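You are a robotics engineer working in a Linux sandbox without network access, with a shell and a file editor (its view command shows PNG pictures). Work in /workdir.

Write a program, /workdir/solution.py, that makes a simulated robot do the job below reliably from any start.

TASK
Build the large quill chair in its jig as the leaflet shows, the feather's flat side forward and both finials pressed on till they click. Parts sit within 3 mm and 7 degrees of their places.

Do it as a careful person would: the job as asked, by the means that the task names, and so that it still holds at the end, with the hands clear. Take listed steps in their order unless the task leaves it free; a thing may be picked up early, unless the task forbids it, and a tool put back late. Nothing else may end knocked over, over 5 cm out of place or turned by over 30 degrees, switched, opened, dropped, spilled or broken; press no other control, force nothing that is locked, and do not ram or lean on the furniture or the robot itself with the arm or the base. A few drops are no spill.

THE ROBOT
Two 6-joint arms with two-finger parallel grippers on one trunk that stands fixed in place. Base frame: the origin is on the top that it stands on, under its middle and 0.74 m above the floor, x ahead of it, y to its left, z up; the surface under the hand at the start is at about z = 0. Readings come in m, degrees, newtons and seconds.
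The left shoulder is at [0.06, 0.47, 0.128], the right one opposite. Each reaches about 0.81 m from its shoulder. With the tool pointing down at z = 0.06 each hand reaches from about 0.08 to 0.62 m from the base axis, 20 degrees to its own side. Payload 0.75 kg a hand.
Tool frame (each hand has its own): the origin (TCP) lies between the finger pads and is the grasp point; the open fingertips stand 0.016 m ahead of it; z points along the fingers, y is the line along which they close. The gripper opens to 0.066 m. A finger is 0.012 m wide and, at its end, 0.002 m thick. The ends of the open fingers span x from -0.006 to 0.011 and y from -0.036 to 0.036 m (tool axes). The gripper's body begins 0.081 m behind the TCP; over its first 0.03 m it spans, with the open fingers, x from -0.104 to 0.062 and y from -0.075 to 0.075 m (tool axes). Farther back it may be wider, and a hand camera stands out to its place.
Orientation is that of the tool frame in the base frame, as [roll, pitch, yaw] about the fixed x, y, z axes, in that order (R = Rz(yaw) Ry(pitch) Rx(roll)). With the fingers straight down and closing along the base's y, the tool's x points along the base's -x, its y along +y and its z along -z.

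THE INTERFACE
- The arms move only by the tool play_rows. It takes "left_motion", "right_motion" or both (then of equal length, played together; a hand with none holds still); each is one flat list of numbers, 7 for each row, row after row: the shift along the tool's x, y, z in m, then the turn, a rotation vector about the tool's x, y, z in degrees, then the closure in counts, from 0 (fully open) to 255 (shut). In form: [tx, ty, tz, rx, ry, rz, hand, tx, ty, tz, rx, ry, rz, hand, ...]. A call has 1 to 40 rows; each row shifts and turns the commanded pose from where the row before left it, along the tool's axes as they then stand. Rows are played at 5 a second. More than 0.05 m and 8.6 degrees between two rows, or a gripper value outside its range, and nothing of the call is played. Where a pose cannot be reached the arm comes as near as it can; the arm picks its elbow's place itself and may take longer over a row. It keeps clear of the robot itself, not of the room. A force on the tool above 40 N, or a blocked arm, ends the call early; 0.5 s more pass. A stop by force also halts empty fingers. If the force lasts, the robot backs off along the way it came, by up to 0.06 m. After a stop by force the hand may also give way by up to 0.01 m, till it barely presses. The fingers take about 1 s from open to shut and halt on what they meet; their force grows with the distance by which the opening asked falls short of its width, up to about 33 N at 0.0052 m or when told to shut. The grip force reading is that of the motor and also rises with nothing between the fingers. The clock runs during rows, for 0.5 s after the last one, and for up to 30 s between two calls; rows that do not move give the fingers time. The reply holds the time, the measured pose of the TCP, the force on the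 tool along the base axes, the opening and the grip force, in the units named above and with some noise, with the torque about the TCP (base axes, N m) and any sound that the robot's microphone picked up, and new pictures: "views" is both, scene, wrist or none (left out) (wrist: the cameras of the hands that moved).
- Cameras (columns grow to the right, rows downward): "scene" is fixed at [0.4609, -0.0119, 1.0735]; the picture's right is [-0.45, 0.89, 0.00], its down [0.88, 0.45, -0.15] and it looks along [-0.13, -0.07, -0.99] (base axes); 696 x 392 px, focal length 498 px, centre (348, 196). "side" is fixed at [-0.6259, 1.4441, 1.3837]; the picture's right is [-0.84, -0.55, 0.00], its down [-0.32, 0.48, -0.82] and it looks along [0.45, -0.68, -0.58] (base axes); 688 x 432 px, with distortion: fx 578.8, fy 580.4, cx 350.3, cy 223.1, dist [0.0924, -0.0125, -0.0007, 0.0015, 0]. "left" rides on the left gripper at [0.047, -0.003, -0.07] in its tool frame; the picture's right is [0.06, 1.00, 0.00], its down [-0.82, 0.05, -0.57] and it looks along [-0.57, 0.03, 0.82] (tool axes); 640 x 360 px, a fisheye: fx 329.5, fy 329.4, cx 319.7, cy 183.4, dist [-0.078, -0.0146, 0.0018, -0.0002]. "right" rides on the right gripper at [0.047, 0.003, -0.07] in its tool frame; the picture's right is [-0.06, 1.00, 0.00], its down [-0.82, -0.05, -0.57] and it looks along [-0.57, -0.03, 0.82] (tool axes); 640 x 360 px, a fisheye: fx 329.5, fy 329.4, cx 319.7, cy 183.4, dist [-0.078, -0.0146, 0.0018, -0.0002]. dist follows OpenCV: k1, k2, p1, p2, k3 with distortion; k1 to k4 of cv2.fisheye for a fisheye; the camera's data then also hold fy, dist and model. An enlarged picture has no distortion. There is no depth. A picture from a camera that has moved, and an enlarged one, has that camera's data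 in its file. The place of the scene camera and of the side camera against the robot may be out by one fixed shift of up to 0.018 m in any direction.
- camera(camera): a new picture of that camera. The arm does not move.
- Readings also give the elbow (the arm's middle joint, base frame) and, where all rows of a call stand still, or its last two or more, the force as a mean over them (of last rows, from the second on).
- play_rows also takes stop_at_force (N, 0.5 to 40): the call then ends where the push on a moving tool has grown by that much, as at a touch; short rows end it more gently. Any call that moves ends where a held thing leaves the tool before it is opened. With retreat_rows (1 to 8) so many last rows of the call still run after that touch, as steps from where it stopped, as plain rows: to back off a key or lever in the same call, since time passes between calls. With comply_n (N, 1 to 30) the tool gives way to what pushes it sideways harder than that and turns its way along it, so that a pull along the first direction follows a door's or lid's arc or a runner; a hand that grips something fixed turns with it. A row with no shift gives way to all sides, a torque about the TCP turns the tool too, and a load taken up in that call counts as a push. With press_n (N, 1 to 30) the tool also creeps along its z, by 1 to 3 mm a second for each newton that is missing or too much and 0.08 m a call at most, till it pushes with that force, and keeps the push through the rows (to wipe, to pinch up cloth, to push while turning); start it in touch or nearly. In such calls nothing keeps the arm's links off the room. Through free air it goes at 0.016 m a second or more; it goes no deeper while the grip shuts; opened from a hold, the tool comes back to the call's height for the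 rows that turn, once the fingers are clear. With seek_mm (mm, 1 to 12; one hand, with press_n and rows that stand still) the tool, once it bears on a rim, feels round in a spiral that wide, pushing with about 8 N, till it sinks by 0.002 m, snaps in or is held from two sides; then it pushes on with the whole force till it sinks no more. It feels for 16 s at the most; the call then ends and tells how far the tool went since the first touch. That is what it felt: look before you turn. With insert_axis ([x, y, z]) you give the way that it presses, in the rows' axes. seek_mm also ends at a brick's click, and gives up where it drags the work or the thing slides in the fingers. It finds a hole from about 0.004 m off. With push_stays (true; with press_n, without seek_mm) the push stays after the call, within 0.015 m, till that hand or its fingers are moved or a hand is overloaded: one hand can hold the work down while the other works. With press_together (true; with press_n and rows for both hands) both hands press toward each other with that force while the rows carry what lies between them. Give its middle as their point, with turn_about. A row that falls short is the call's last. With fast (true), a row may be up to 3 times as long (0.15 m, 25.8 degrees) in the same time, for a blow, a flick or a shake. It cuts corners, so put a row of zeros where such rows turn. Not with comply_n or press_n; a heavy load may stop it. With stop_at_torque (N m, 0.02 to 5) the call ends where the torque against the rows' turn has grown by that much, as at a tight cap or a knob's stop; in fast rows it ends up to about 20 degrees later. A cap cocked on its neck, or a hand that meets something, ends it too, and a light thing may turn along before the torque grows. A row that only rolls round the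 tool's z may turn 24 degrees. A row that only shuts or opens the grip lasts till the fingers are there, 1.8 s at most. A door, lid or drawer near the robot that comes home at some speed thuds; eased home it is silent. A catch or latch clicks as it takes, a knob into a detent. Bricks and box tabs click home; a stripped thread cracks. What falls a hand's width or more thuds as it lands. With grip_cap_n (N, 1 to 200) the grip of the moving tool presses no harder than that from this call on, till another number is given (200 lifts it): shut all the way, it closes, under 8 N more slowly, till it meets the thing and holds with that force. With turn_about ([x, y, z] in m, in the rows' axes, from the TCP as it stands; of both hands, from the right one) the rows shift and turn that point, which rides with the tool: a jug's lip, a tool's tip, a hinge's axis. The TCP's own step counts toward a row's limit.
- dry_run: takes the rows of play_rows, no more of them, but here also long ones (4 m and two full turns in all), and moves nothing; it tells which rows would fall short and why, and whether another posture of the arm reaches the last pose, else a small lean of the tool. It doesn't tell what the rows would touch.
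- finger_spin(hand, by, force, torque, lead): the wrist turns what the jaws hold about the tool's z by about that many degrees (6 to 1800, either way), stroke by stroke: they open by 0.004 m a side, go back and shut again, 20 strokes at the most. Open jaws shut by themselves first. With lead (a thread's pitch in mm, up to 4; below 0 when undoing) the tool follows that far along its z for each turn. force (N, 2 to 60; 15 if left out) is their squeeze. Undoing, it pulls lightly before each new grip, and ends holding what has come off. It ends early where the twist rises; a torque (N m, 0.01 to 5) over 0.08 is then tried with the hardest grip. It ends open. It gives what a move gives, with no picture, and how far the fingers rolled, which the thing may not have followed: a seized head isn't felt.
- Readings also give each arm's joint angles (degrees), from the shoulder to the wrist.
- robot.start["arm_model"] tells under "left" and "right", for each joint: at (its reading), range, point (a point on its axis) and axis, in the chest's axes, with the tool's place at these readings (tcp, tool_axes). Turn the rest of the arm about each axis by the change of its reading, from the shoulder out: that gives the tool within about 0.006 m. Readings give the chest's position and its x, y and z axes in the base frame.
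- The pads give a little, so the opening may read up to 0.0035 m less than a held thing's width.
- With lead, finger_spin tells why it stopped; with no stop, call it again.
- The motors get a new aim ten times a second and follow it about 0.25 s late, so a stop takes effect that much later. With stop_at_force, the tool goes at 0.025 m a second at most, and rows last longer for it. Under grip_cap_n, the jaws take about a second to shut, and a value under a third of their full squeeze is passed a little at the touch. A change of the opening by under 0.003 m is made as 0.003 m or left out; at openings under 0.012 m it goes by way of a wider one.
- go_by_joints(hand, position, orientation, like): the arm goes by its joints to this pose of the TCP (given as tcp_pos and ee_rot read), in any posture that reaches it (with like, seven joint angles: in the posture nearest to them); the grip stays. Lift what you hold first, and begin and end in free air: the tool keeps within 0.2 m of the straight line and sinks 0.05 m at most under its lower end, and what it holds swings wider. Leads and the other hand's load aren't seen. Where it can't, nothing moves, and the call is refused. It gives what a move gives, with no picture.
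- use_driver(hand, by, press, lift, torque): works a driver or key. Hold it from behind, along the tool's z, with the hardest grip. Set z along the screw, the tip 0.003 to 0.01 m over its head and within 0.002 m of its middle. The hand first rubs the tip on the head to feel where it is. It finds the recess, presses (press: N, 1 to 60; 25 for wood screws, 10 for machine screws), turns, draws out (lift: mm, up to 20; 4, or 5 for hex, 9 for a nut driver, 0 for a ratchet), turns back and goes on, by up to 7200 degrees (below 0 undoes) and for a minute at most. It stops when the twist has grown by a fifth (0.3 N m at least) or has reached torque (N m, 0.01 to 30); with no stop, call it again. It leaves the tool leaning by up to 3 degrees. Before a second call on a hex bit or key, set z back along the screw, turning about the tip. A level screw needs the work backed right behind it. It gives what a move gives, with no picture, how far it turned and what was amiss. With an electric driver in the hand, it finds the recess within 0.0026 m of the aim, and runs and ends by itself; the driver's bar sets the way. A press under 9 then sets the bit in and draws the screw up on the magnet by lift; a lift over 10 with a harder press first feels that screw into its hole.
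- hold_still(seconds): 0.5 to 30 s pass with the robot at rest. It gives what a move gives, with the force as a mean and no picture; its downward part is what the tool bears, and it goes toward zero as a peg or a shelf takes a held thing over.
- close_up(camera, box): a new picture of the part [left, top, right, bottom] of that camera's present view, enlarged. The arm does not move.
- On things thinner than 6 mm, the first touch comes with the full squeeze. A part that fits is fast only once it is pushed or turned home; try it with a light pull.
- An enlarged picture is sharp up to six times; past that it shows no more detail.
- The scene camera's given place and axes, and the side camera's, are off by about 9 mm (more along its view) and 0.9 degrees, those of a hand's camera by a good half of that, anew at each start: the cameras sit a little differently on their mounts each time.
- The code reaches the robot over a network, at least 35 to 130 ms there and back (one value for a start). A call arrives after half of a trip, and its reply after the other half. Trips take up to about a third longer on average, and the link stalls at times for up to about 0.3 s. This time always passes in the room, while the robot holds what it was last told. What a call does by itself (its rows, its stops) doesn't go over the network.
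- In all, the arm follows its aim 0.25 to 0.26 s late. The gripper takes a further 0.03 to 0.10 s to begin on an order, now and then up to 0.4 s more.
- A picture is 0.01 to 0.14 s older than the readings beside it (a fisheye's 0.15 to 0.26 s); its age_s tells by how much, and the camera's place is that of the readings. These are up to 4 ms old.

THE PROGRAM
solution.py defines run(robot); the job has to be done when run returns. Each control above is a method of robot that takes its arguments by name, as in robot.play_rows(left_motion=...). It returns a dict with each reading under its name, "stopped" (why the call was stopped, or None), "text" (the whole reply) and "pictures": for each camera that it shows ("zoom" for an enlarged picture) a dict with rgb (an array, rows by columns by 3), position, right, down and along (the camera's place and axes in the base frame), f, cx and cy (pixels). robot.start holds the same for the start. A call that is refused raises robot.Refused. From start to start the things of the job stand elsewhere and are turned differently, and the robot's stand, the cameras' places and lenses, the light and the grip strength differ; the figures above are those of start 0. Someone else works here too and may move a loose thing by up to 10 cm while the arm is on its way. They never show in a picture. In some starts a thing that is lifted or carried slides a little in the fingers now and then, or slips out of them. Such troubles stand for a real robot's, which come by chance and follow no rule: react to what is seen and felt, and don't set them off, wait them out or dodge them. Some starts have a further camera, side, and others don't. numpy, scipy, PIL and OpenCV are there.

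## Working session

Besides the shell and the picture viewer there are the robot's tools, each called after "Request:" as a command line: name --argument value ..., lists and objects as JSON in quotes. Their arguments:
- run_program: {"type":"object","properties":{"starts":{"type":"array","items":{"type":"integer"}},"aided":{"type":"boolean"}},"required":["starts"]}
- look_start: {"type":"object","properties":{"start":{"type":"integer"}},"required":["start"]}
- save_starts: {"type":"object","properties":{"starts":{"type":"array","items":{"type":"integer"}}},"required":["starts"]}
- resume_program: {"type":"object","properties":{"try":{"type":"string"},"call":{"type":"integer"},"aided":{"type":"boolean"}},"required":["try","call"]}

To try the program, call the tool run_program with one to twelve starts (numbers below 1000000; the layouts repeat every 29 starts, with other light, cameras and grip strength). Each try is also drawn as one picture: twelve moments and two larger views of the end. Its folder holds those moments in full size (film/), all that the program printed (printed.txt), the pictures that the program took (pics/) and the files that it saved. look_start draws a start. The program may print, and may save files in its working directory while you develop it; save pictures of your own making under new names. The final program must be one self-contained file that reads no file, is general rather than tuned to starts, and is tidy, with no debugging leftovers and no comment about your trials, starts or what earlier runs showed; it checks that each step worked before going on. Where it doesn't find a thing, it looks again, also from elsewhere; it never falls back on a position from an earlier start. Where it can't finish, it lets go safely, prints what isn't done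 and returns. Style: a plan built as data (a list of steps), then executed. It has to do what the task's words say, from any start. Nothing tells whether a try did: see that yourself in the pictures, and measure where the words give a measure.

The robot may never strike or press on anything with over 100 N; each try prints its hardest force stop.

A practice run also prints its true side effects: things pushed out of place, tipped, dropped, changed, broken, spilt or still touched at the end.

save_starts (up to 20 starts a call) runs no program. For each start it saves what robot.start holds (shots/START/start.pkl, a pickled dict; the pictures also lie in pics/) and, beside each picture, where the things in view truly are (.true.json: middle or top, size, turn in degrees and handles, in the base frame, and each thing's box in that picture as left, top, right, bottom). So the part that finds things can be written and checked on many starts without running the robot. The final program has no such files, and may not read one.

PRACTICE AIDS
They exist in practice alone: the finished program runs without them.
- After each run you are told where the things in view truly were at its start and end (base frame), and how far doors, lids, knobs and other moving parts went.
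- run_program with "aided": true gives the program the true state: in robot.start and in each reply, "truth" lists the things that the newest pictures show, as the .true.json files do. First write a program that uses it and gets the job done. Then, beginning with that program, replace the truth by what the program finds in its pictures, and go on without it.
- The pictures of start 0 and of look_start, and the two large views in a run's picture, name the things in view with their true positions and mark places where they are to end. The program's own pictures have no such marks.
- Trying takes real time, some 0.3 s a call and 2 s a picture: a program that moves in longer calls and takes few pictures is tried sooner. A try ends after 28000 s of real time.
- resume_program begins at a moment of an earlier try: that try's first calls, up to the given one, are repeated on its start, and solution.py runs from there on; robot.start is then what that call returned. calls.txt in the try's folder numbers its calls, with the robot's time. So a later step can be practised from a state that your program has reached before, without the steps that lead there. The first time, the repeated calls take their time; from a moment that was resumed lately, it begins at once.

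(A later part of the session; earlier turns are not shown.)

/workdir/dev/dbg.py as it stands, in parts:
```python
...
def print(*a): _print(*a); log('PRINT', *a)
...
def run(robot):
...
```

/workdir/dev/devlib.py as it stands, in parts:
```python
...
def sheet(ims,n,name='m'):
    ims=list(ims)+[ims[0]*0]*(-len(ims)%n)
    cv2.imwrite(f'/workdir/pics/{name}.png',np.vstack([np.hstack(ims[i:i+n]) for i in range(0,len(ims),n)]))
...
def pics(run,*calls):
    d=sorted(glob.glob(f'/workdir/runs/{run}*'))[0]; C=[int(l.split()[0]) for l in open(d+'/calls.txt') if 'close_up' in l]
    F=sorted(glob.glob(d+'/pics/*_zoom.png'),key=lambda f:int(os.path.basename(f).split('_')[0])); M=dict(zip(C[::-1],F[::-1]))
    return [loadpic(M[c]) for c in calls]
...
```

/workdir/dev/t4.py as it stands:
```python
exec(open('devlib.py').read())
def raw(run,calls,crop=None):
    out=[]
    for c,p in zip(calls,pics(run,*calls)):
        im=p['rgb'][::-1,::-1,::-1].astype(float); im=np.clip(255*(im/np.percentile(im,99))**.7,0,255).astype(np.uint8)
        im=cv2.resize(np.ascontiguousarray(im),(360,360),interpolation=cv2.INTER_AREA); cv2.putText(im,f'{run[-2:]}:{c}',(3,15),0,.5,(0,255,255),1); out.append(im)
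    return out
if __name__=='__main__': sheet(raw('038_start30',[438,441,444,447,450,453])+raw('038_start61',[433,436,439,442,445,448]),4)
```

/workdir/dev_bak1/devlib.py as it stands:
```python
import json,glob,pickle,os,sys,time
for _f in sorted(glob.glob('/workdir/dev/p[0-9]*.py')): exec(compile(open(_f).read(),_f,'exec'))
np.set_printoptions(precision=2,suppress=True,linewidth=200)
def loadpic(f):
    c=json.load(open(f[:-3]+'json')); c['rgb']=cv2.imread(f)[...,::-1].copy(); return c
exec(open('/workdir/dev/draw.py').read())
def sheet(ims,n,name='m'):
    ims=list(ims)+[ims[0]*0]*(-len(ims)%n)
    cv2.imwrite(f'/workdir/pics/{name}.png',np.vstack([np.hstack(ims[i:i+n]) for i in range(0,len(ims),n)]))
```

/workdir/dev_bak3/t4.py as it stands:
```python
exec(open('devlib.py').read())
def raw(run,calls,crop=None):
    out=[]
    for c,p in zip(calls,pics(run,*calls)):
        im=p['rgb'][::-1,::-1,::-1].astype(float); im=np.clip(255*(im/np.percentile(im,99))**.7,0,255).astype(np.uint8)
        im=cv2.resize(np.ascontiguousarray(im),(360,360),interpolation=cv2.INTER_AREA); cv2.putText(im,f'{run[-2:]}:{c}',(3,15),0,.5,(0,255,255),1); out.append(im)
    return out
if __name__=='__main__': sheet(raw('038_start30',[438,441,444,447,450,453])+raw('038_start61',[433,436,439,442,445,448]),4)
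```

View /workdir/pics/m.png

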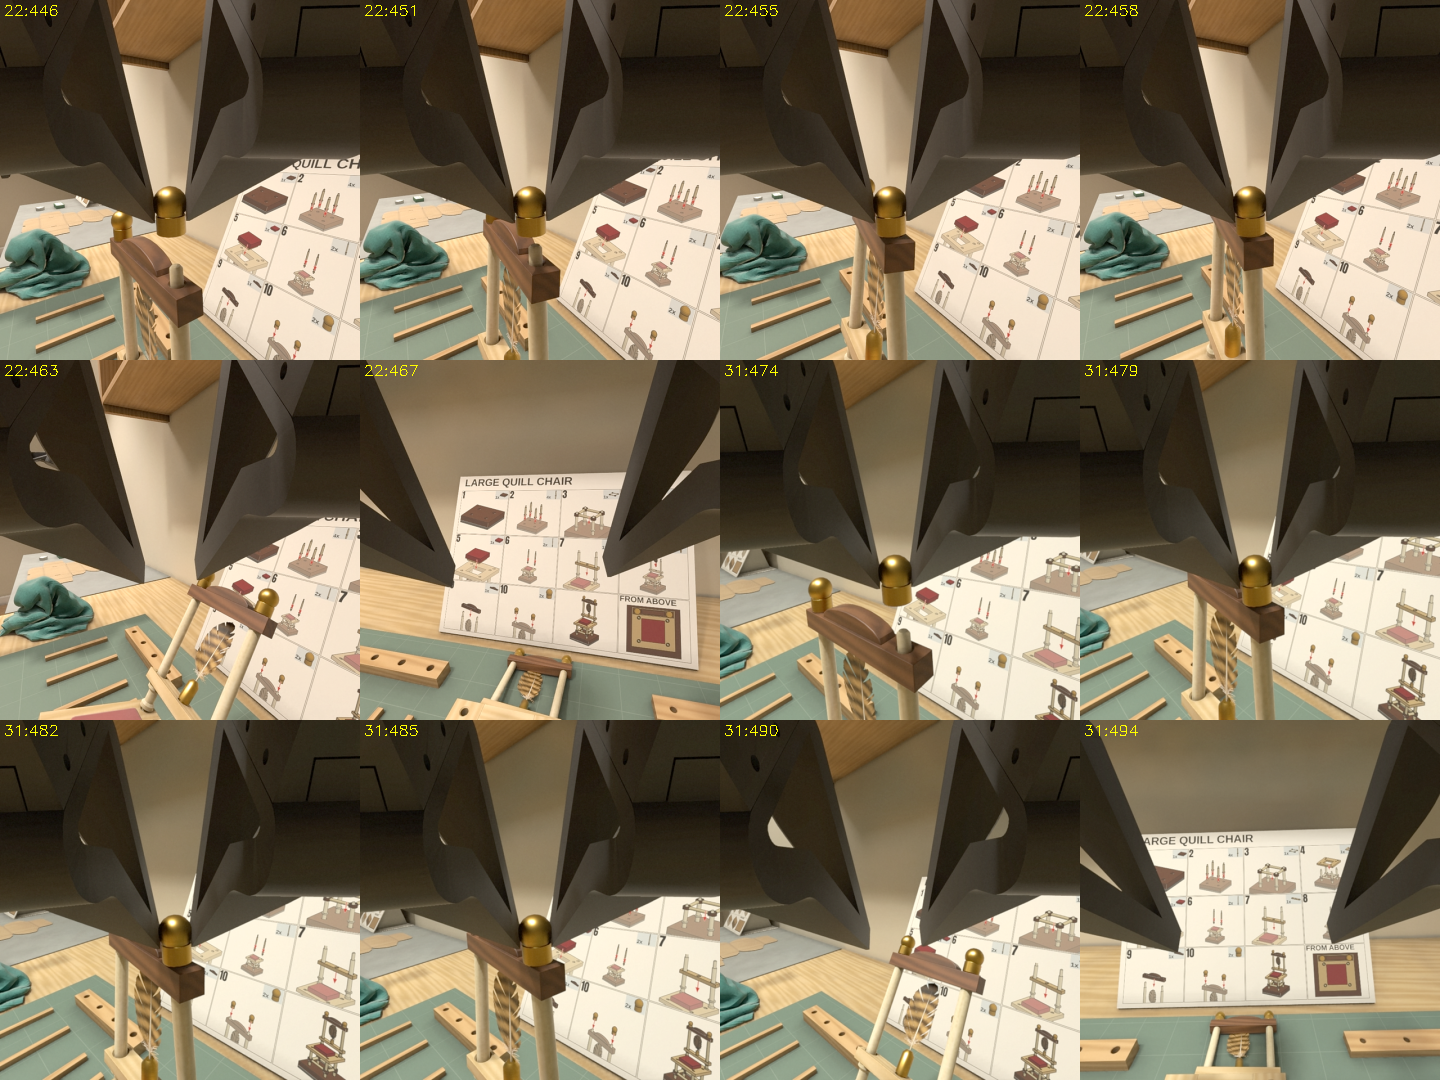

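```bash
cd /workdir/runs/041_start1022; ls pics | tail -5; sed -n 455,468p calls.txt; cd ../041_start499997; sed -n '/^== 13/,/PRINT/p' log.txt | cut -c1-170 | head -34; cd /workdir/dev; cat > t7.py <<'E'
from t4 import *
def big(run,calls):
    out=[]
    for c,p in zip(calls,pics(run,*calls)):
        im=p['rgb'][::-1,::-1,::-1].astype(float); im=np.clip(255*(im/np.percentile(im,99))**.6,0,255).astype(np.uint8)
        im=cv2.resize(np.ascontiguousarray(im),(480,480),interpolation=cv2.INTER_AREA); cv2.putText(im,f'{run[-2:]}:{c}',(3,15),0,.5,(0,255,255),1); out.append(im)
    return out
if __name__=='__main__': sheet(big('041_start1022',[459,464,463])+big('041_start20031',[486,491,490]),3)
E
python t7.py
```

```text
714_zoom.png
717_zoom.json
717_zoom.png
718_zoom.json
718_zoom.png
455 939.1 s close_up
456 939.2 s close_up
457 946.0 s play_rows
458 946.1 s close_up
459 946.2 s close_up
460 948.6 s play_rows
461 949.4 s play_rows
462 952.5 s play_rows
463 952.5 s close_up
464 952.6 s close_up
465 957.3 s play_rows
466 959.1 s play_rows
467 959.3 s close_up
468 959.4 s close_up
== 13 second finial call 502 t 1008 cpu 169
    grip 66 width 66.10
  look#506 r ok  55/73 d [-0.2  0.2 -0.1] 
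  look#509 l ok  1125/1345 d [ 0.1 -0.3 -0.1] 
  look#511 l ok  897/980 d [ 0.1  0.1 -0.1] 
  look#513 l ok  570/601 d [-0.   0.2 -0.2] 
  look#515 l ok  818/1046 d [ 0.2 -0.1 -0.2] pad:0.3 
  look#517 l ok  1169/1490 d [ 1.1 -0.6 -0.4] 
  look#519 l ok  870/955 d [-0.2 -0.  -0.1] 
  look#522 r ok  1074/1221 d [-0.8  0.3 -0.3] 
  look#524 r ok  770/787 d [ 0.1 -0.4 -0.1] 
  look#526 r ok  439/455 d [ 0.1  0.  -0.5] 
  look#528 r ok  912/1077 d [ 0.3  0.2 -0.2] pad:0.3 
  look#530 r ok  1196/1461 d [ 0.5  0.2 -0.1] 
  look#532 r ok  662/757 d [ 0.4 -0.  -0. ] jig:0.4 
  look#535 l ok  963/1105 d [ 0.  -0.2 -0.2] 
  look#537 l ok  445/479 d [-0.3 -0.1 -0.1] 
  look#539 l ok  460/528 d [-0.2  0.2 -0. ] 
  look#541 l ok  978/1154 d [-0.6  0.1 -0.3] 
  look#543 l ok  1037/1289 d [ 0.8 -0.3 -0.2] 
  look#545 l ok  752/857 d [-0.6 -0.4 -0.1] 
  look#548 r ok  878/948 d [ 0.1  0.  -0.3] 
  look#550 r ok  430/441 d [ 0.1  0.2 -0.3] 
  look#552 r ok  298/319 d [-0.2 -0.4 -0.2] 
  look#554 r ok  878/1029 d [ 0.2  0.1 -0.2] pad:0.3 
  look#556 r ok  1035/1281 d [ 0.5  0.3 -0. ] 
  look#558 r ok  600/661 d [ 0.4  0.  -0.2] 
  look#561 r ok  337/350 d [ 0.2  0.5 -0.5] 
   meas inspect finial 0.87/184 d [ 0.1  0.   0.   0.1 -0.2 -0. ] at [  22.6 -383.6   16.3] ax [  9.8 -56.2] yaw -74.8 v93 
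 choose right [-3.4  0.  15.5] head -80 lean -34 q [ -4.  14. 121.  39.  60.  52.] -> head 61 lean 50 q [ 54.   7.  92.  10.  32. -12.] short 0.00 cost 4.33 opening 28 0s
    grip 28 width 28.10
  look#565 r ok  204/211 d [0.5 0.6 0. ] 
   meas grab finial 0.88/213 d [-0.1 -0.1  0.1 -0.4 -0.3  0. ] at [  22.6 -383.7   16.4] ax [ 10.2 -56. ] yaw -75.0 v94 
    creep  [  0.9 -21.   11.8] -> [-0.4 -1.8  0.3] turn [-0.4 -0.1 -0.1] Fz -1
```

View /workdir/pics/m.png

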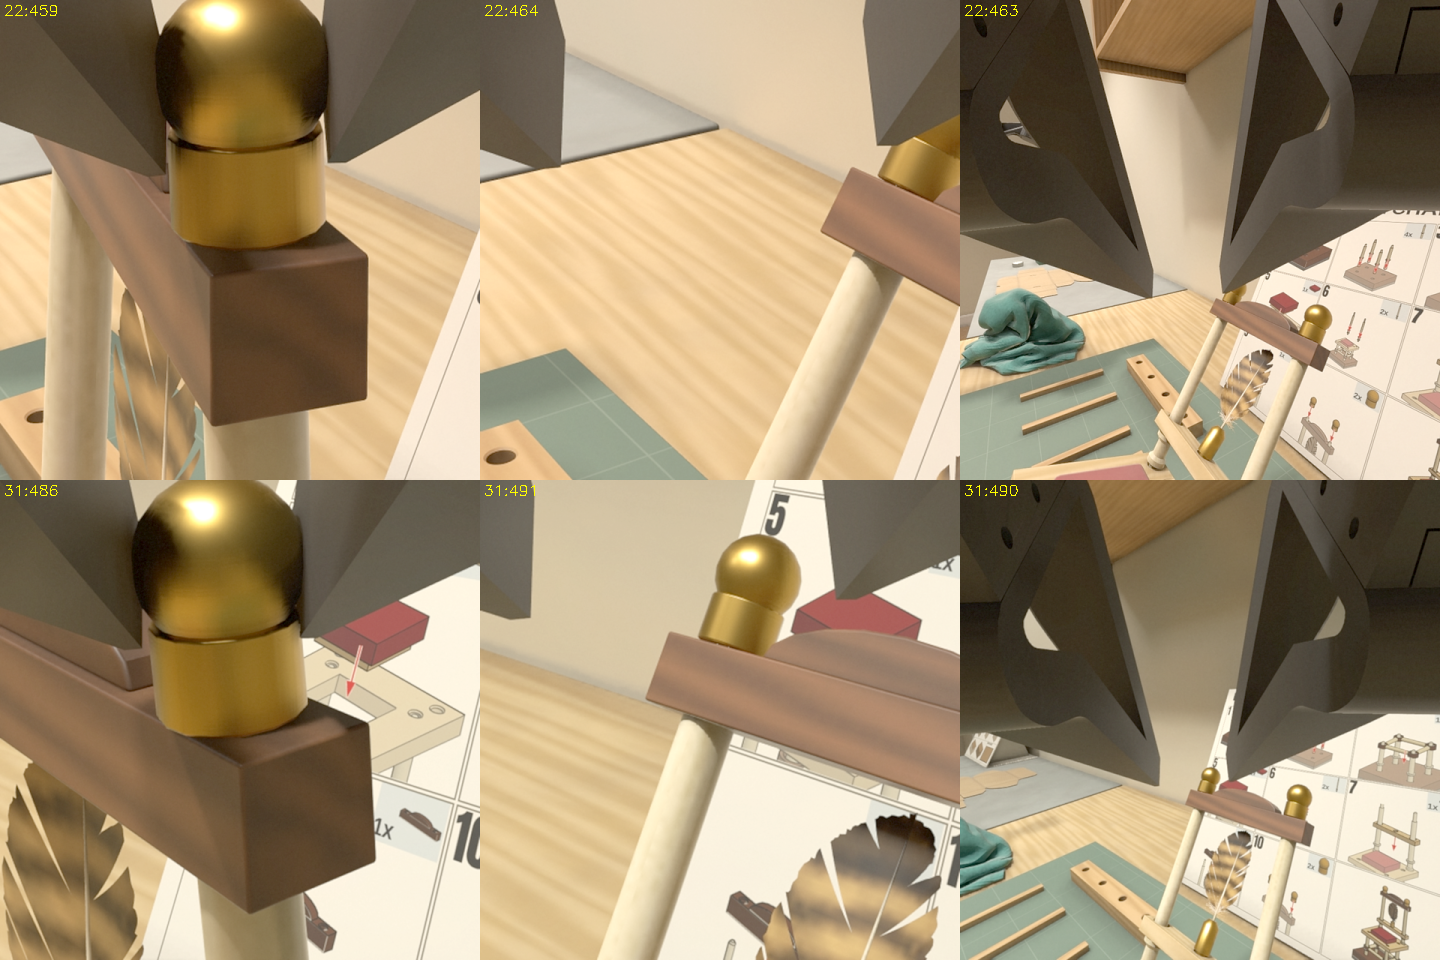

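```bash
cd /workdir; cat > solution.py <<'E'
import numpy as np
def show(tag, r):
    T = r.get('truth'); T = T['things'] if isinstance(T, dict) else T or []
    print(tag, r.get('t'), r.get('right_tcp_pos'), r.get('right_wrist_force'), r.get('right_width'), r.get('heard'), r.get('stopped'))
    print('    ', *[f"{t['name'].split()[-1]} {np.rint(np.array(t['centre']) * 1000).astype(int)} t{t.get('tilt')};" for t in T if any(k in t['name'] for k in ('post', 'finial', 'seat frame', 'crest'))])
def run(robot):
    show('start', robot.start)
    show('still', robot.play_rows(right_motion=[0, 0, 0, 0, 0, 0, 255] * 2, views='both'))
    show('open', robot.play_rows(right_motion=[0, 0, 0, 0, 0, 0, 169] * 3, views='both'))
    show('wait', robot.play_rows(right_motion=[0, 0, 0, 0, 0, 0, 169] * 10, views='both'))
    for k in range(5):
        show('back', robot.play_rows(right_motion=[0, 0, -0.003, 0, 0, 0, 169] * 2 + [0, 0, 0, 0, 0, 0, 169] * 3, views='both'))
E
```

```text
(no output)
```

Request:
resume_program --try "041_start1022" --call 459 --aided true

```text
start 1022: the program ran to its end; ended at 960 s after 8 calls; force stops 0; side effects: none; picture: runs/042_start1022/film.png
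truly, at the start (base frame, m): swan quill leg middle [0.455, 0.32, 0.054], turned -90.0 degrees; swan quill leg middle [0.455, 0.272, 0.054], turned -90.0 degrees; swan quill leg middle [0.455, 0.224, 0.054], turned -90.0 degrees; swan quill leg middle [0.455, 0.176, 0.054], turned -90.0 degrees; quill stretcher frame middle [0.35, 0.185, 0.023], turned -90.0 degrees; maple seat frame middle [0.265, 0.347, 0.02], turned 165.0 degrees; long quill post middle [0.465, -0.136, 0.08], turned -90.0 degrees; long quill post middle [0.465, -0.248, 0.08], turned -90.0 degrees; maple back rail middle [0.38, -0.15, 0.023], turned -90.0 degrees; feather splat middle [0.465, -0.189, 0.055], turned -90.0 degrees; arched crest rail middle [0.486, -0.014, 0.02], turned -56.0 degrees; drop-in seat pad middle [0.453, -0.322, 0.019], turned -96.0 degrees; brass finial middle [0.3, -0.351, 0.017], turned 89.0 degrees; brass finial middle [0.549, -0.249, 0.007], turned 0.0 degrees; weighted chair jig middle [0.325, 0.02, 0.023], turned -90.0 degrees; chair job board middle [0.36, 0.02, 0.014], turned -90.0 degrees
truly, at the end (base frame, m): swan quill leg middle [0.354, -0.011, 0.062], turned -123.0 degrees; swan quill leg middle [0.299, -0.011, 0.062], turned -121.0 degrees; swan quill leg middle [0.353, 0.053, 0.062], turned -123.0 degrees; swan quill leg middle [0.299, 0.053, 0.062], turned -102.0 degrees; quill stretcher frame middle [0.326, 0.021, 0.058], turned -90.0 degrees; maple seat frame middle [0.337, 0.021, 0.112], turned -90.0 degrees; long quill post middle [0.416, 0.058, 0.145], turned -39.0 degrees; long quill post middle [0.416, -0.014, 0.145], turned -61.0 degrees; maple back rail middle [0.393, 0.021, 0.121], turned -90.0 degrees; feather splat middle [0.426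, 0.025, 0.139], turned -90.0 degrees; arched crest rail middle [0.456, 0.022, 0.185], turned -90.0 degrees; drop-in seat pad middle [0.336, 0.021, 0.121], turned 90.0 degrees; brass finial middle [0.464, 0.058, 0.194], turned -34.0 degrees; brass finial middle [0.465, -0.014, 0.194], turned 80.0 degrees; weighted chair jig middle [0.324, 0.021, 0.023], turned -90.0 degrees; teal t-shirt middle [0.304, 0.545, 0.034], its own corners (two of the hem, then the upper outer ends) [[0.373, 0.545, 0.002], [0.316, 0.545, 0.001], [0.275, 0.639, 0.001], [0.363, 0.463, 0.005]], the middle of its top edge [0.213, 0.55, 0.002], 21% lying open
start 946.2 [0.3615, -0.0227, 0.2433] [-0.8, -1.3, -1.5] 0.0133 None None
     frame [330  22 102] t3; post [375  56 163] t6; post [367 -16 163] t1; rail [374  19 220] t3; finial [383  55 231] t6; finial [367 -16 232] t1;
still 947.2 [0.3615, -0.0227, 0.2434] [-0.8, -1.3, -0.2] 0.0133 None None
     frame [330  22 102] t2; post [375  56 163] t6; post [366 -16 163] t1; rail [374  19 220] t3; finial [383  55 232] t6; finial [367 -16 232] t1;
open 948.9 [0.3615, -0.023, 0.2431] [0.3, -2.0, -0.1] 0.0221 None None
     frame [331  22 102] t2; post [378  56 163] t8; post [369 -15 163] t3; rail [379  20 219] t6; finial [388  56 231] t8; finial [373 -15 232] t3;
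wait 951.5 [0.3614, -0.023, 0.243] [-0.5, -1.1, -1.0] 0.0221 None None
     frame [331  22 102] t2; post [378  56 163] t8; post [369 -15 163] t3; rail [379  20 219] t5; finial [388  56 231] t8; finial [373 -15 232] t3;
back 953.1 [0.3606, -0.024, 0.2417] [5.5, 7.2, -0.3] 0.0221 None None
     frame [331  22 102] t2; post [378  56 163] t8; post [369 -15 163] t3; rail [378  20 219] t5; finial [387  56 231] t8; finial [372 -15 232] t3;
back 954.7 [0.3583, -0.027, 0.2459] [7.5, 11.1, 1.2] 0.0221 None None
     frame [336  21 109] t18; post [404  57 152] t31; post [404 -15 152] t32; rail [434  21 201] t32; finial [439  57 212] t31; finial [440 -15 211] t32;
back 956.3 [0.3552, -0.0307, 0.25] [7.3, 11.2, 1.8] 0.0221 None None
     frame [336  21 110] t21; post [408  57 149] t36; post [408 -15 149] t36; rail [442  21 195] t36; finial [448  57 206] t36; finial [449 -15 205] t36;
back 958.0 [0.3529, -0.034, 0.2542] [8.2, 11.6, 1.8] 0.0221 None None
     frame [337  21 111] t23; post [412  57 147] t40; post [412 -15 147] t40; rail [449  21 190] t40; finial [456  57 200] t40; finial [457 -15 199] t40;
back 959.6 [0.351, -0.0381, 0.2582] [6.5, 9.6, 1.4] 0.0221 None None
     frame [337  21 112] t24; post [416  58 144] t45; post [417 -14 144] t45; rail [457  22 183] t45; finial [466  58 192] t45; finial [466 -14 192] t45;
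```

```bash
cd /workdir/runs/041_start499997; sed -n '/look#565/,/PRINT/p' log.txt | cut -c1-170 | head -40; sed -n '/^== 12/,/^== 13/p' log.txt | cut -c1-170 | tail -16;  cd /workdir/dev; cat > t8.py <<'E'
from t7 import *
sheet(raw('041_start499997',[498,505,575,580,586,589,592,595]),4)
E
python t8.py
```

```text
  look#565 r ok  204/211 d [0.5 0.6 0. ] 
   meas grab finial 0.88/213 d [-0.1 -0.1  0.1 -0.4 -0.3  0. ] at [  22.6 -383.7   16.4] ax [ 10.2 -56. ] yaw -75.0 v94 
    creep  [  0.9 -21.   11.8] -> [-0.4 -1.8  0.3] turn [-0.4 -0.1 -0.1] Fz -1
    creep  [-0.4 -1.8 15.8] -> [-0.6 -1.1  0.3] turn [-0.2 -0.2 -0.1] Fz 0
    grip 0 width 13.30
  look#571 r ok T 111/111 d [0.5 0.5 0.1] 
   meas grab finial 0.89/160 d [ 0.1 -0.  -0.   0.2 -0.6 -0. ] at [  22.3 -383.7   16.4] ax [  9.9 -56. ] yaw -74.5 v95 
    creep  [ 0.5 -2.5  7.1] -> [ 0.2 -0.8  3.4] turn [ 0.1  0.1 -0. ] Fz 0
  look#576 r ok  883/1036 d [ 0.2 -0.5  0.7] 
   meas check_hold finial 0.91/92 d [ 0.1  0.   0.  -0.1 -0.1  0. ] at [  8.4 -36.9 249. ] ax [-0.1 -0.3] yaw 61.0 v96 
    creep  [-0.1 -2.  14.2] -> [-0.5  0.4 -2.4] turn [-0.2  0.1  0.1] Fz -3
    press (5,) [-0.5  0.4  4.1] -> [ 2.5 -0.7  0.9] turn [-0.  -0.4 -0.2] Fz 8
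    creep  [ 2.5 -0.7 -9.6] -> [-0.7  0.9 -2. ] turn [-0.1  0.4 -0. ] Fz 1
  look#581 r FAIL  398/1121 d [0.6 0.4 0.4] post:0.1 post:0.2 feather:0.2 rail:0.1 crest:0.1 finial:0.0 v97
  look#583 r FAIL  398/1096 d [0.8 0.4 0.5] post:0.1 post:0.2 feather:0.2 rail:0.2 crest:0.1 finial:0.0 v98
   meas check_hold finial 0.89/126 d [ 0.1 -0.   0.  -0.  -0.3 -0. ] at [  8.3 -34.1 237.3] ax [ 0.  -0.3] yaw 61.0 v99 
    press (5,) [-0.7  0.8  8.5] -> [ -0.6  -0.6 -10.1] turn [-1.3  0.6 -0.2] Fz 1
    press (11,) [-0.6 -0.6 -3.6] -> [-0.1 -0.5 -7.4] turn [-0.8  0.6 -0.1] Fz -1
  look#587 r FAIL T 500/1263 d [0.3 0.3 0.2] post:0.1 post:0.3 feather:0.1 rail:0.1 crest:0.2 v100
  look#589 r FAIL T 485/1243 d [0.3 0.4 0.4] post:0.1 post:0.3 feather:0.1 rail:0.1 crest:0.2 v101
   meas check_hold finial 0.87/64 d [ 0.  -0.  -0.  -0.  -0.1 -0. ] at [  8.1 -35.5 214.7] ax [0.6 0.8] yaw 60.9 v102 
    press (13,) [-0.2 -0.5 -7.5] -> [-1.3  2.2 -8.7] turn [-0.7  0.6  0.3] Fz -4
  look#592 r FAIL T 508/1297 d [0.6 0.3 0.1] post:0.1 post:0.3 feather:0.1 rail:0.1 crest:0.2 v103
  look#594 r FAIL T 507/1289 d [0.6 0.3 0.2] post:0.1 post:0.3 feather:0.1 rail:0.1 crest:0.2 v104
   meas check_hold finial 0.90/77 d [-0.3  0.  -0.1  0.   5.  -0. ] at [  7.2 -33.  213.2] ax [2.9 5. ] yaw 61.3 v105 
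    press (15,) [-1.5  2.  -8.8] -> [-1.3 -0.7 -8.9] turn [-0.9  0.6 -0.1] Fz -2
  look#597 r FAIL T 397/1072 d [0.5 0.1 0.3] post:0.1 post:0.2 feather:0.1 rail:0.1 crest:0.3 v106
  look#599 r FAIL T 401/1076 d [0.6 0.2 0.5] post:0.1 post:0.2 feather:0.1 rail:0.1 crest:0.3 v107
   meas check_hold finial 0.88/54 d [-0.5 -0.  -0.1 -0.   5.6 -0. ] at [  7.3 -36.  213.4] ax [0.7 1.5] yaw 60.9 v108 
    press (18,) [-1.3 -0.9 -8.9] -> [ 0.3 -1.  -9.5] turn [-0.8  0.5 -0.2] Fz -3
  look#602 r FAIL T 373/1061 d [0.5 0.4 0.4] post:0.0 post:0.2 feather:0.1 rail:0.1 crest:0.2 v109
  look#604 r FAIL T 370/1059 d [0.4 0.4 0.5] post:0.0 post:0.2 feather:0.1 rail:0.1 crest:0.2 v110
   meas check_hold finial 0.88/15 d [ 0.  0. -0.  0.  0.  0.] at [  8.9 -35.4 213. ] ax [-2.3 -4.2] yaw 60.9 v111 
    press (21,) [ 0.5 -0.5 -9.4] -> [ 0.6 -0.5 -9.9] turn [-0.7  0.5 -0.2] Fz -4
  look#607 r FAIL T 522/1265 d [0.3 0.3 0.2] post:0.1 post:0.3 feather:0.1 rail:0.1 crest:0.3 v112
  look#609 r FAIL T 513/1260 d [0.3 0.3 0.3] post:0.1 post:0.3 feather:0.1 rail:0.1 crest:0.3 v113
   meas check_hold finial 0.89/16 d [ 0.  -0.  -0.1 -0.   0.  -0. ] at [  8.9 -35.6 212.2] ax [0.4 0.6] yaw 60.8 v114 
    grip 22.30 width 22.40
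    creep  [ 12.8  23.  -23.1] -> [ 0.1  1.7 -3.5] turn [-0.1  0.3 -0. ] Fz 1
  look#614 r ok  490/959 d [ 0.4  0.9 -1. ] post:0.2 post:0.2 feather:0.2 rail:0.1 crest:0.4 
    creep  [ 0.1 -0.2  6.9] -> [-0.5  0.   3.9] turn [ 0.3 -0.3  0.1] Fz 5
    creep  [-0.5  0.   3.9] -> [-0.3 -0.9  0.7] turn [0.2 0.2 0.2] Fz 0
    press (5,) [-0.3 -0.9  7.2] -> [ 1.9 -2.  -5.5] turn [-0.8 -0.3 -0. ] Fz 1
    press (11,) [ 1.9 -2.   1. ] -> [ 2.3 -1.4  1. ] turn [ 0.1 -0.2 -0.3] Fz -3
  look#494 r ok T 404/688 d [0.1 0.9 0.3] post:0.3 crest:0.2 
   meas check_hold finial 0.85/106 d [-0.  -0.  -0.   0.2 -1.1 -0. ] at [  9.5  35.3 223. ] ax [-0.5  0.1] yaw 74.6 v90 
   !! None snap
    press (13,) [ 2.3 -1.6  1. ] -> [ 2.4 -0.7  0.9] turn [-0.1 -0.3 -0.2] Fz -0
  look#497 r ok T 410/684 d [-0.8  0.3  2.1] post:0.4 crest:0.2 
   meas check_hold finial 0.67/131 d [ 1.   0.3  0.3  0.7 -3.1  0. ] at [  8.7  36.6 225. ] ax [-0.7 -1.8] yaw 74.7 v91 
    grip 22.30 width 23.20
    creep  [  7.3  25.2 -23.2] -> [ 2.   1.5 -2.9] turn [-0.  -0.1 -0.2] Fz 4
  look#502 r ok  458/542 d [ 0.2  0.8 -0.2] 
   meas sits finial 0.88/197 d [ 0.1  0.3  0.3  1.1  0.  -0. ] at [  6.5  36.3 222. ] ax [ 0.  -1.1] yaw 1.2 v92 
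  sits True [ 0.1  0.3  0.3  1.1  0.  -0. ] sd 1.5
== 13 second finial call 502 t 1008 cpu 169Traceback (most recent call last):
  File "/workdir/dev/t8.py", line 2, in <module>
    sheet(raw('041_start499997',[498,505,575,580,586,589,592,595]),4)
          ~~~^^^^^^^^^^^^^^^^^^^^^^^^^^^^^^^^^^^^^^^^^^^^^^^^^^^^^
  File "/workdir/dev/t4.py", line 4, in raw
    for c,p in zip(calls,pics(run,*calls)):
                         ~~~~^^^^^^^^^^^^
  File "<string>", line 17, in pics
KeyError: 498
```

View /workdir/pics/m.png

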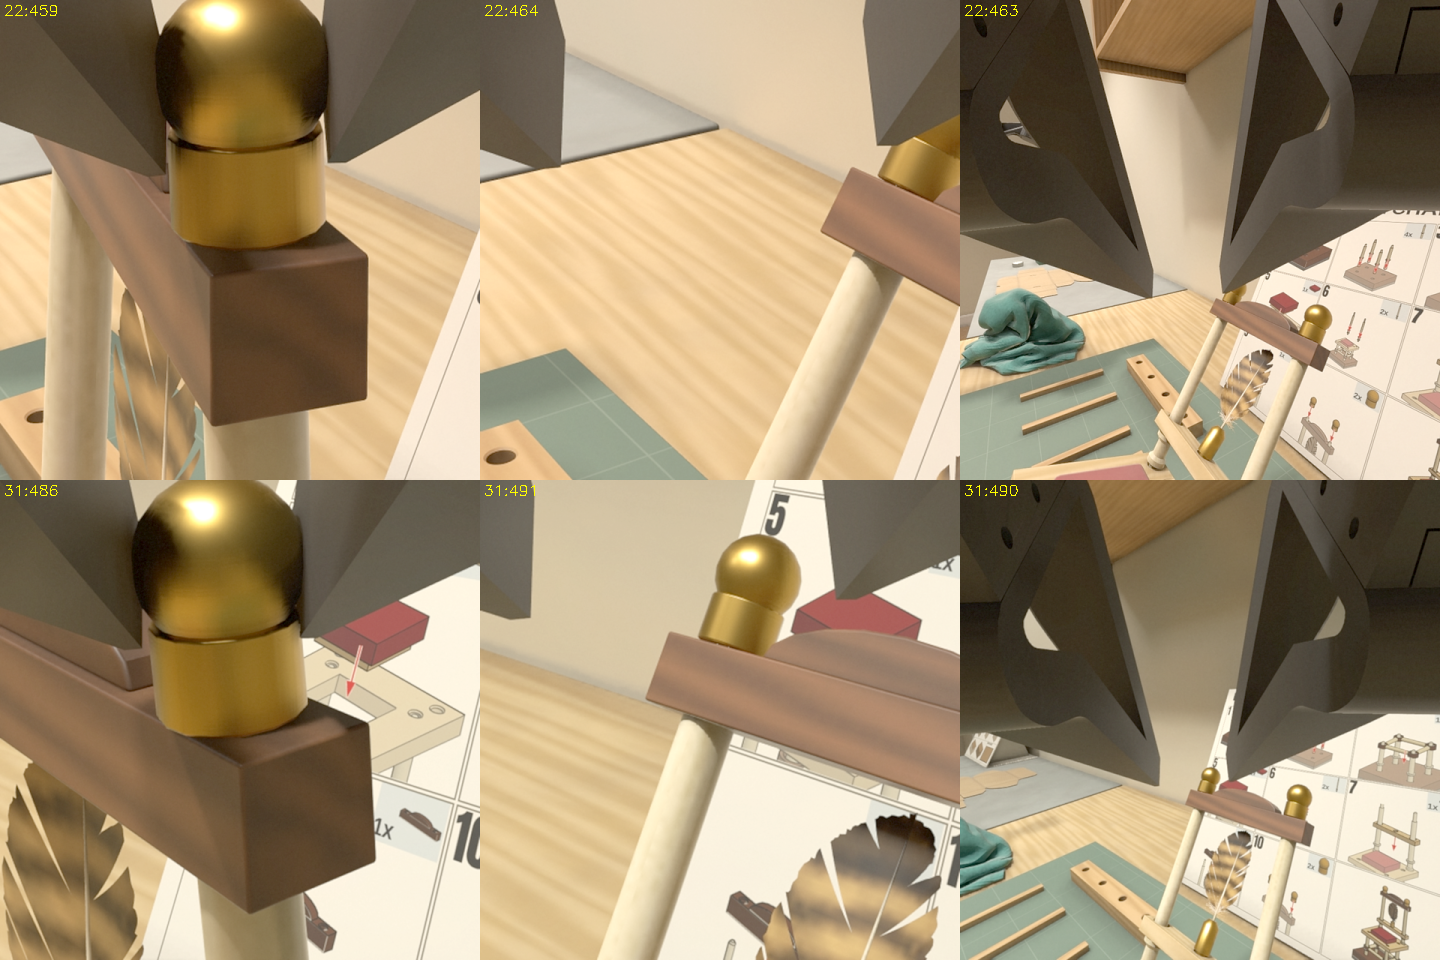

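```bash
cd /workdir/runs; for s in 499997 500013 1022 20031; do echo $s; sed -n '/^== 10/,/^== 11/p' 041_start$s/log.txt | grep -E "choose|TRUE|sits|press|regrip" | sed -e 's/ d \[[^]]*\]//' -e 's/TRUE \[[^]]*\]/T/' | cut -c1-130; done
```

```text
499997
 choose right [ 0.  0. 20.] head 0 lean 55 q [ 50.  23. 117. -92.  39. 127.] -> head -0 lean 55 q [ 74.  36.  68. -57.  70.  93.] 
   meas grab feather 0.71/252 at [ 105.  -211.9   13.1] ax [ 0.1 -0. ] yaw 0.3 v62 T -90.0 0
   meas grab feather 0.65/102 at [ 105.2 -211.4   13.1] ax [ 0.9 -0.3] yaw 0.2 v63 T -91.0 1
   meas check_hold feather 0.77/137 at [  6.3  -0.6 144.6] ax [ 0.5 -0. ] yaw -0.5 v64 T -92.0 1
    press (5,) [0.  0.  6.9] -> [-3.1 -1.2 -7.4] turn [ 0.2  1.7 -0.5] Fz 4
    press (4,) [-3.1 -1.2  0.1] -> [-1.1  0.   0.4] turn [0.4 0.2 0.1] Fz 3
   meas check_hold feather 0.75/72 at [  6.2  -0.6 124.9] ax [-1.3 -0.3] yaw -0.4 v65 T -92.0 1
   meas sits feather 0.75/184 at [  6.8  -0.2 124.9] ax [-0.2  0.1] yaw -30.1 v66 T -121.0 0
  sits False [ -0.3   0.    0.1  -0.   -0.2 -29.9] sd 0.9
   meas grab feather 0.70/265 at [  6.8  -0.1 124.9] ax [-0.1  0.2] yaw -30.2 v67 T -121.0 0
   meas grab feather 0.61/114 at [  6.8  -0.3 125.1] ax [-0.3  0.1] yaw -29.7 v68 T -117.0 0
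  did regrip
    press (4,) [-1.2  0.   0.3] -> [ 2.   1.3 -0.9] turn [-0.2  0.4  0.3] Fz 1
   meas check_hold feather 0.71/74 at [  6.8  -0.1 124.8] ax [-1.6  0.6] yaw -0.5 v69 T -87.0 1
   meas sits feather 0.68/172 at [  7.1  -0.5 124.6] ax [ 0.5 -0.2] yaw 14.2 v70 T -77.0 0
  sits False [ 0.2  0.1 -0.   0.3  0.5 14.4] sd 0.4
   meas grab feather 0.76/227 at [  6.9  -0.1 125. ] ax [-0.  -0.1] yaw 14.0 v71 T -77.0 0
   meas grab feather 0.69/101 at [  6.8   0.6 125. ] ax [-0.  -0.1] yaw 13.4 v72 T -77.0 0
  did regrip
    press (4,) [-1.   1.1 -0.1] -> [ 0.9  0.5 -0.6] turn [0.4 0.1 0.1] Fz 2
   meas check_hold feather 0.80/78 at [  6.4   0.2 124.9] ax [-1.4 -0.4] yaw -0.1 v73 T -91.0 1
   meas sits feather 0.70/176 at [  6.9  -0.  124.8] ax [ 0. -0.] yaw -0.1 v74 T -91.0 0
  sits True [ 0.   0.  -0.   0.   0.   0.4] sd 0.4
500013
 choose right [ 0.  0. 20.] head 0 lean 55 q [ 52.  22. 118. -92.  40. 128.] -> head 0 lean 55 q [ 76.  36.  68. -57.  71.  94.] s
   meas grab feather 0.70/224 at [ 105.2 -211.9   13.1] ax [ 0.1 -0.2] yaw 0.3 v63 T -90.0 0
   meas grab feather 0.36/106 at [ 105.3 -211.7   13.2] ax [0.3 0.4] yaw 0.3 v64 T -91.0 4
   meas check_hold feather 0.60/164 at [  5.    1.4 149.3] ax [11.9 -1.6] yaw 0.5 v65 T -96.0 6
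    press (5,) [0.4 0.4 7.8] -> [-1.4 -3.  -8.2] turn [-0.3  1.7 -0.6] Fz 5
    press (4,) [-1.4 -3.  -0.7] -> [ 0.9 -1.1 -0.4] turn [ 0.1  0.1 -0.3] Fz 3
   meas check_hold feather 0.70/103 at [  7.5   0.2 124.7] ax [-0.2  0.1] yaw -0.1 v66 T -96.0 6
   meas sits feather 0.70/177 at [  7.2  -0.4 124.8] ax [ 0.2 -0.2] yaw -7.4 v67 T -98.0 0
  sits False [-0.   0.   0.1  0.2  0.2 -6.3] sd 0.5
   meas grab feather 0.74/230 at [  7.1  -0.2 124.9] ax [-0.3  0.1] yaw -7.3 v68 T -98.0 0
   meas grab feather 0.62/101 at [  7.1   0.6 125. ] ax [-0.2  0.2] yaw -7.0 v69 T -98.0 0
  did regrip
    press (4,) [-0.9  0.8  0.4] -> [-0.2 -0.2  0.2] turn [ 0.3  0.3 -0.4] Fz -1
   meas check_hold feather 0.80/68 at [  6.6   0.1 125. ] ax [-0.2 -0.6] yaw -3.0 v70 T -92.0 1
   meas sits feather 0.71/177 at [  6.9   0.1 124.7] ax [ 0.2 -0.1] yaw -2.8 v71 T -93.0 0
  sits False [ 0.   0.1 -0.1  0.1  0.2 -4.1] sd 0.4
   meas grab feather 0.69/223 at [  6.8   0.5 125. ] ax [-0.1 -0. ] yaw -3.2 v72 T -93.0 0
   meas grab feather 0.67/99 at [  6.8   0.6 124.9] ax [-0.2 -0.4] yaw -3.2 v73 T -93.0 0
  did regrip
    press (4,) [-0.6  0.5  0.4] -> [0.  0.2 0.1] turn [0.1 0.1 0.1] Fz 2
   meas check_hold feather 0.81/74 at [  6.3   0.4 124.9] ax [0.1 0.1] yaw 1.3 v74 T -88.0 0
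   meas sits feather 0.68/175 at [  6.8   0.3 124.6] ax [ 0.5 -0.3] yaw 1.2 v75 T -89.0 0
  sits True [-0.   0.1 -0.1  0.3  0.5 -0.9] sd 0.4
1022
 choose right [ 0.  0. 20.] head 0 lean 55 q [ 50.  19. 124. -96.  39. 132.] -> head 0 lean 55 q [ 76.  30.  78. -59.  68.  98.] s
   meas grab feather 0.72/243 at [ 105. -212.   13.] ax [ 0.1 -0.1] yaw -0.0 v61 T -90.0 0
   meas grab feather 0.67/92 at [ 105.1 -211.8   13.1] ax [ 0.4 -0.2] yaw -0.2 v62 T -91.0 1
   meas check_hold feather 0.83/133 at [  6.6   2.  150.8] ax [ 0.2 -0.5] yaw 0.1 v63 T -91.0 1
    press (5,) [-0.9 -0.5  4.9] -> [-2.8 -1.5 -8.3] turn [ 0.1  1.6 -0.6] Fz 2
    press (4,) [-2.8 -1.5 -0.8] -> [ 0.4  0.3 -1. ] turn [0.2 0.3 0. ] Fz 1
   meas check_hold feather 0.83/72 at [  5.2   1.5 124.8] ax [ 0.8 -0.5] yaw 0.7 v64 T -91.0 1
   meas sits feather 0.70/174 at [  6.5   1.3 124.7] ax [ 0.2 -0.1] yaw -0.9 v65 T -92.0 0
  sits True [-0.1  0.   0.2  0.1  0.2 -0.8] sd 0.4
20031
 choose right [ 0.  0. 20.] head 0 lean 55 q [  27.   13.  135. -133.   28.  151.] -> head -0 lean 55 q [ 67.  10. 109. -66.  55. 
   meas grab feather 0.71/267 at [ 105.2 -211.9   13.1] ax [-0.2  0.1] yaw 0.5 v66 T -90.0 0
   meas grab feather 0.70/96 at [ 105.4 -211.4   13.1] ax [ 0.2 -0.1] yaw 0.3 v67 T -90.0 0
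   meas check_hold feather 0.83/136 at [  5.3   3.6 152.8] ax [ 0.4 -0.3] yaw -0.5 v68 T -91.0 1
    press (5,) [-0.6 -0.7  6.9] -> [-3.7 -2.5 -8.1] turn [-0.2  1.2 -0.8] Fz 1
    press (4,) [-3.7 -2.5 -0.6] -> [-1.2 -0.6 -0.4] turn [ 0.1  0.2 -0.3] Fz 1
   meas check_hold feather 0.82/73 at [  4.5   1.  124.9] ax [-0.  -0.1] yaw -0.6 v69 T -91.0 0
   meas sits feather 0.77/181 at [  5.2   1.3 124.5] ax [0.7 0.7] yaw -1.6 v70 T -92.0 0
  sits True [-0.1 -0.  -0.2 -0.7  0.7 -1.3] sd 0.5
```

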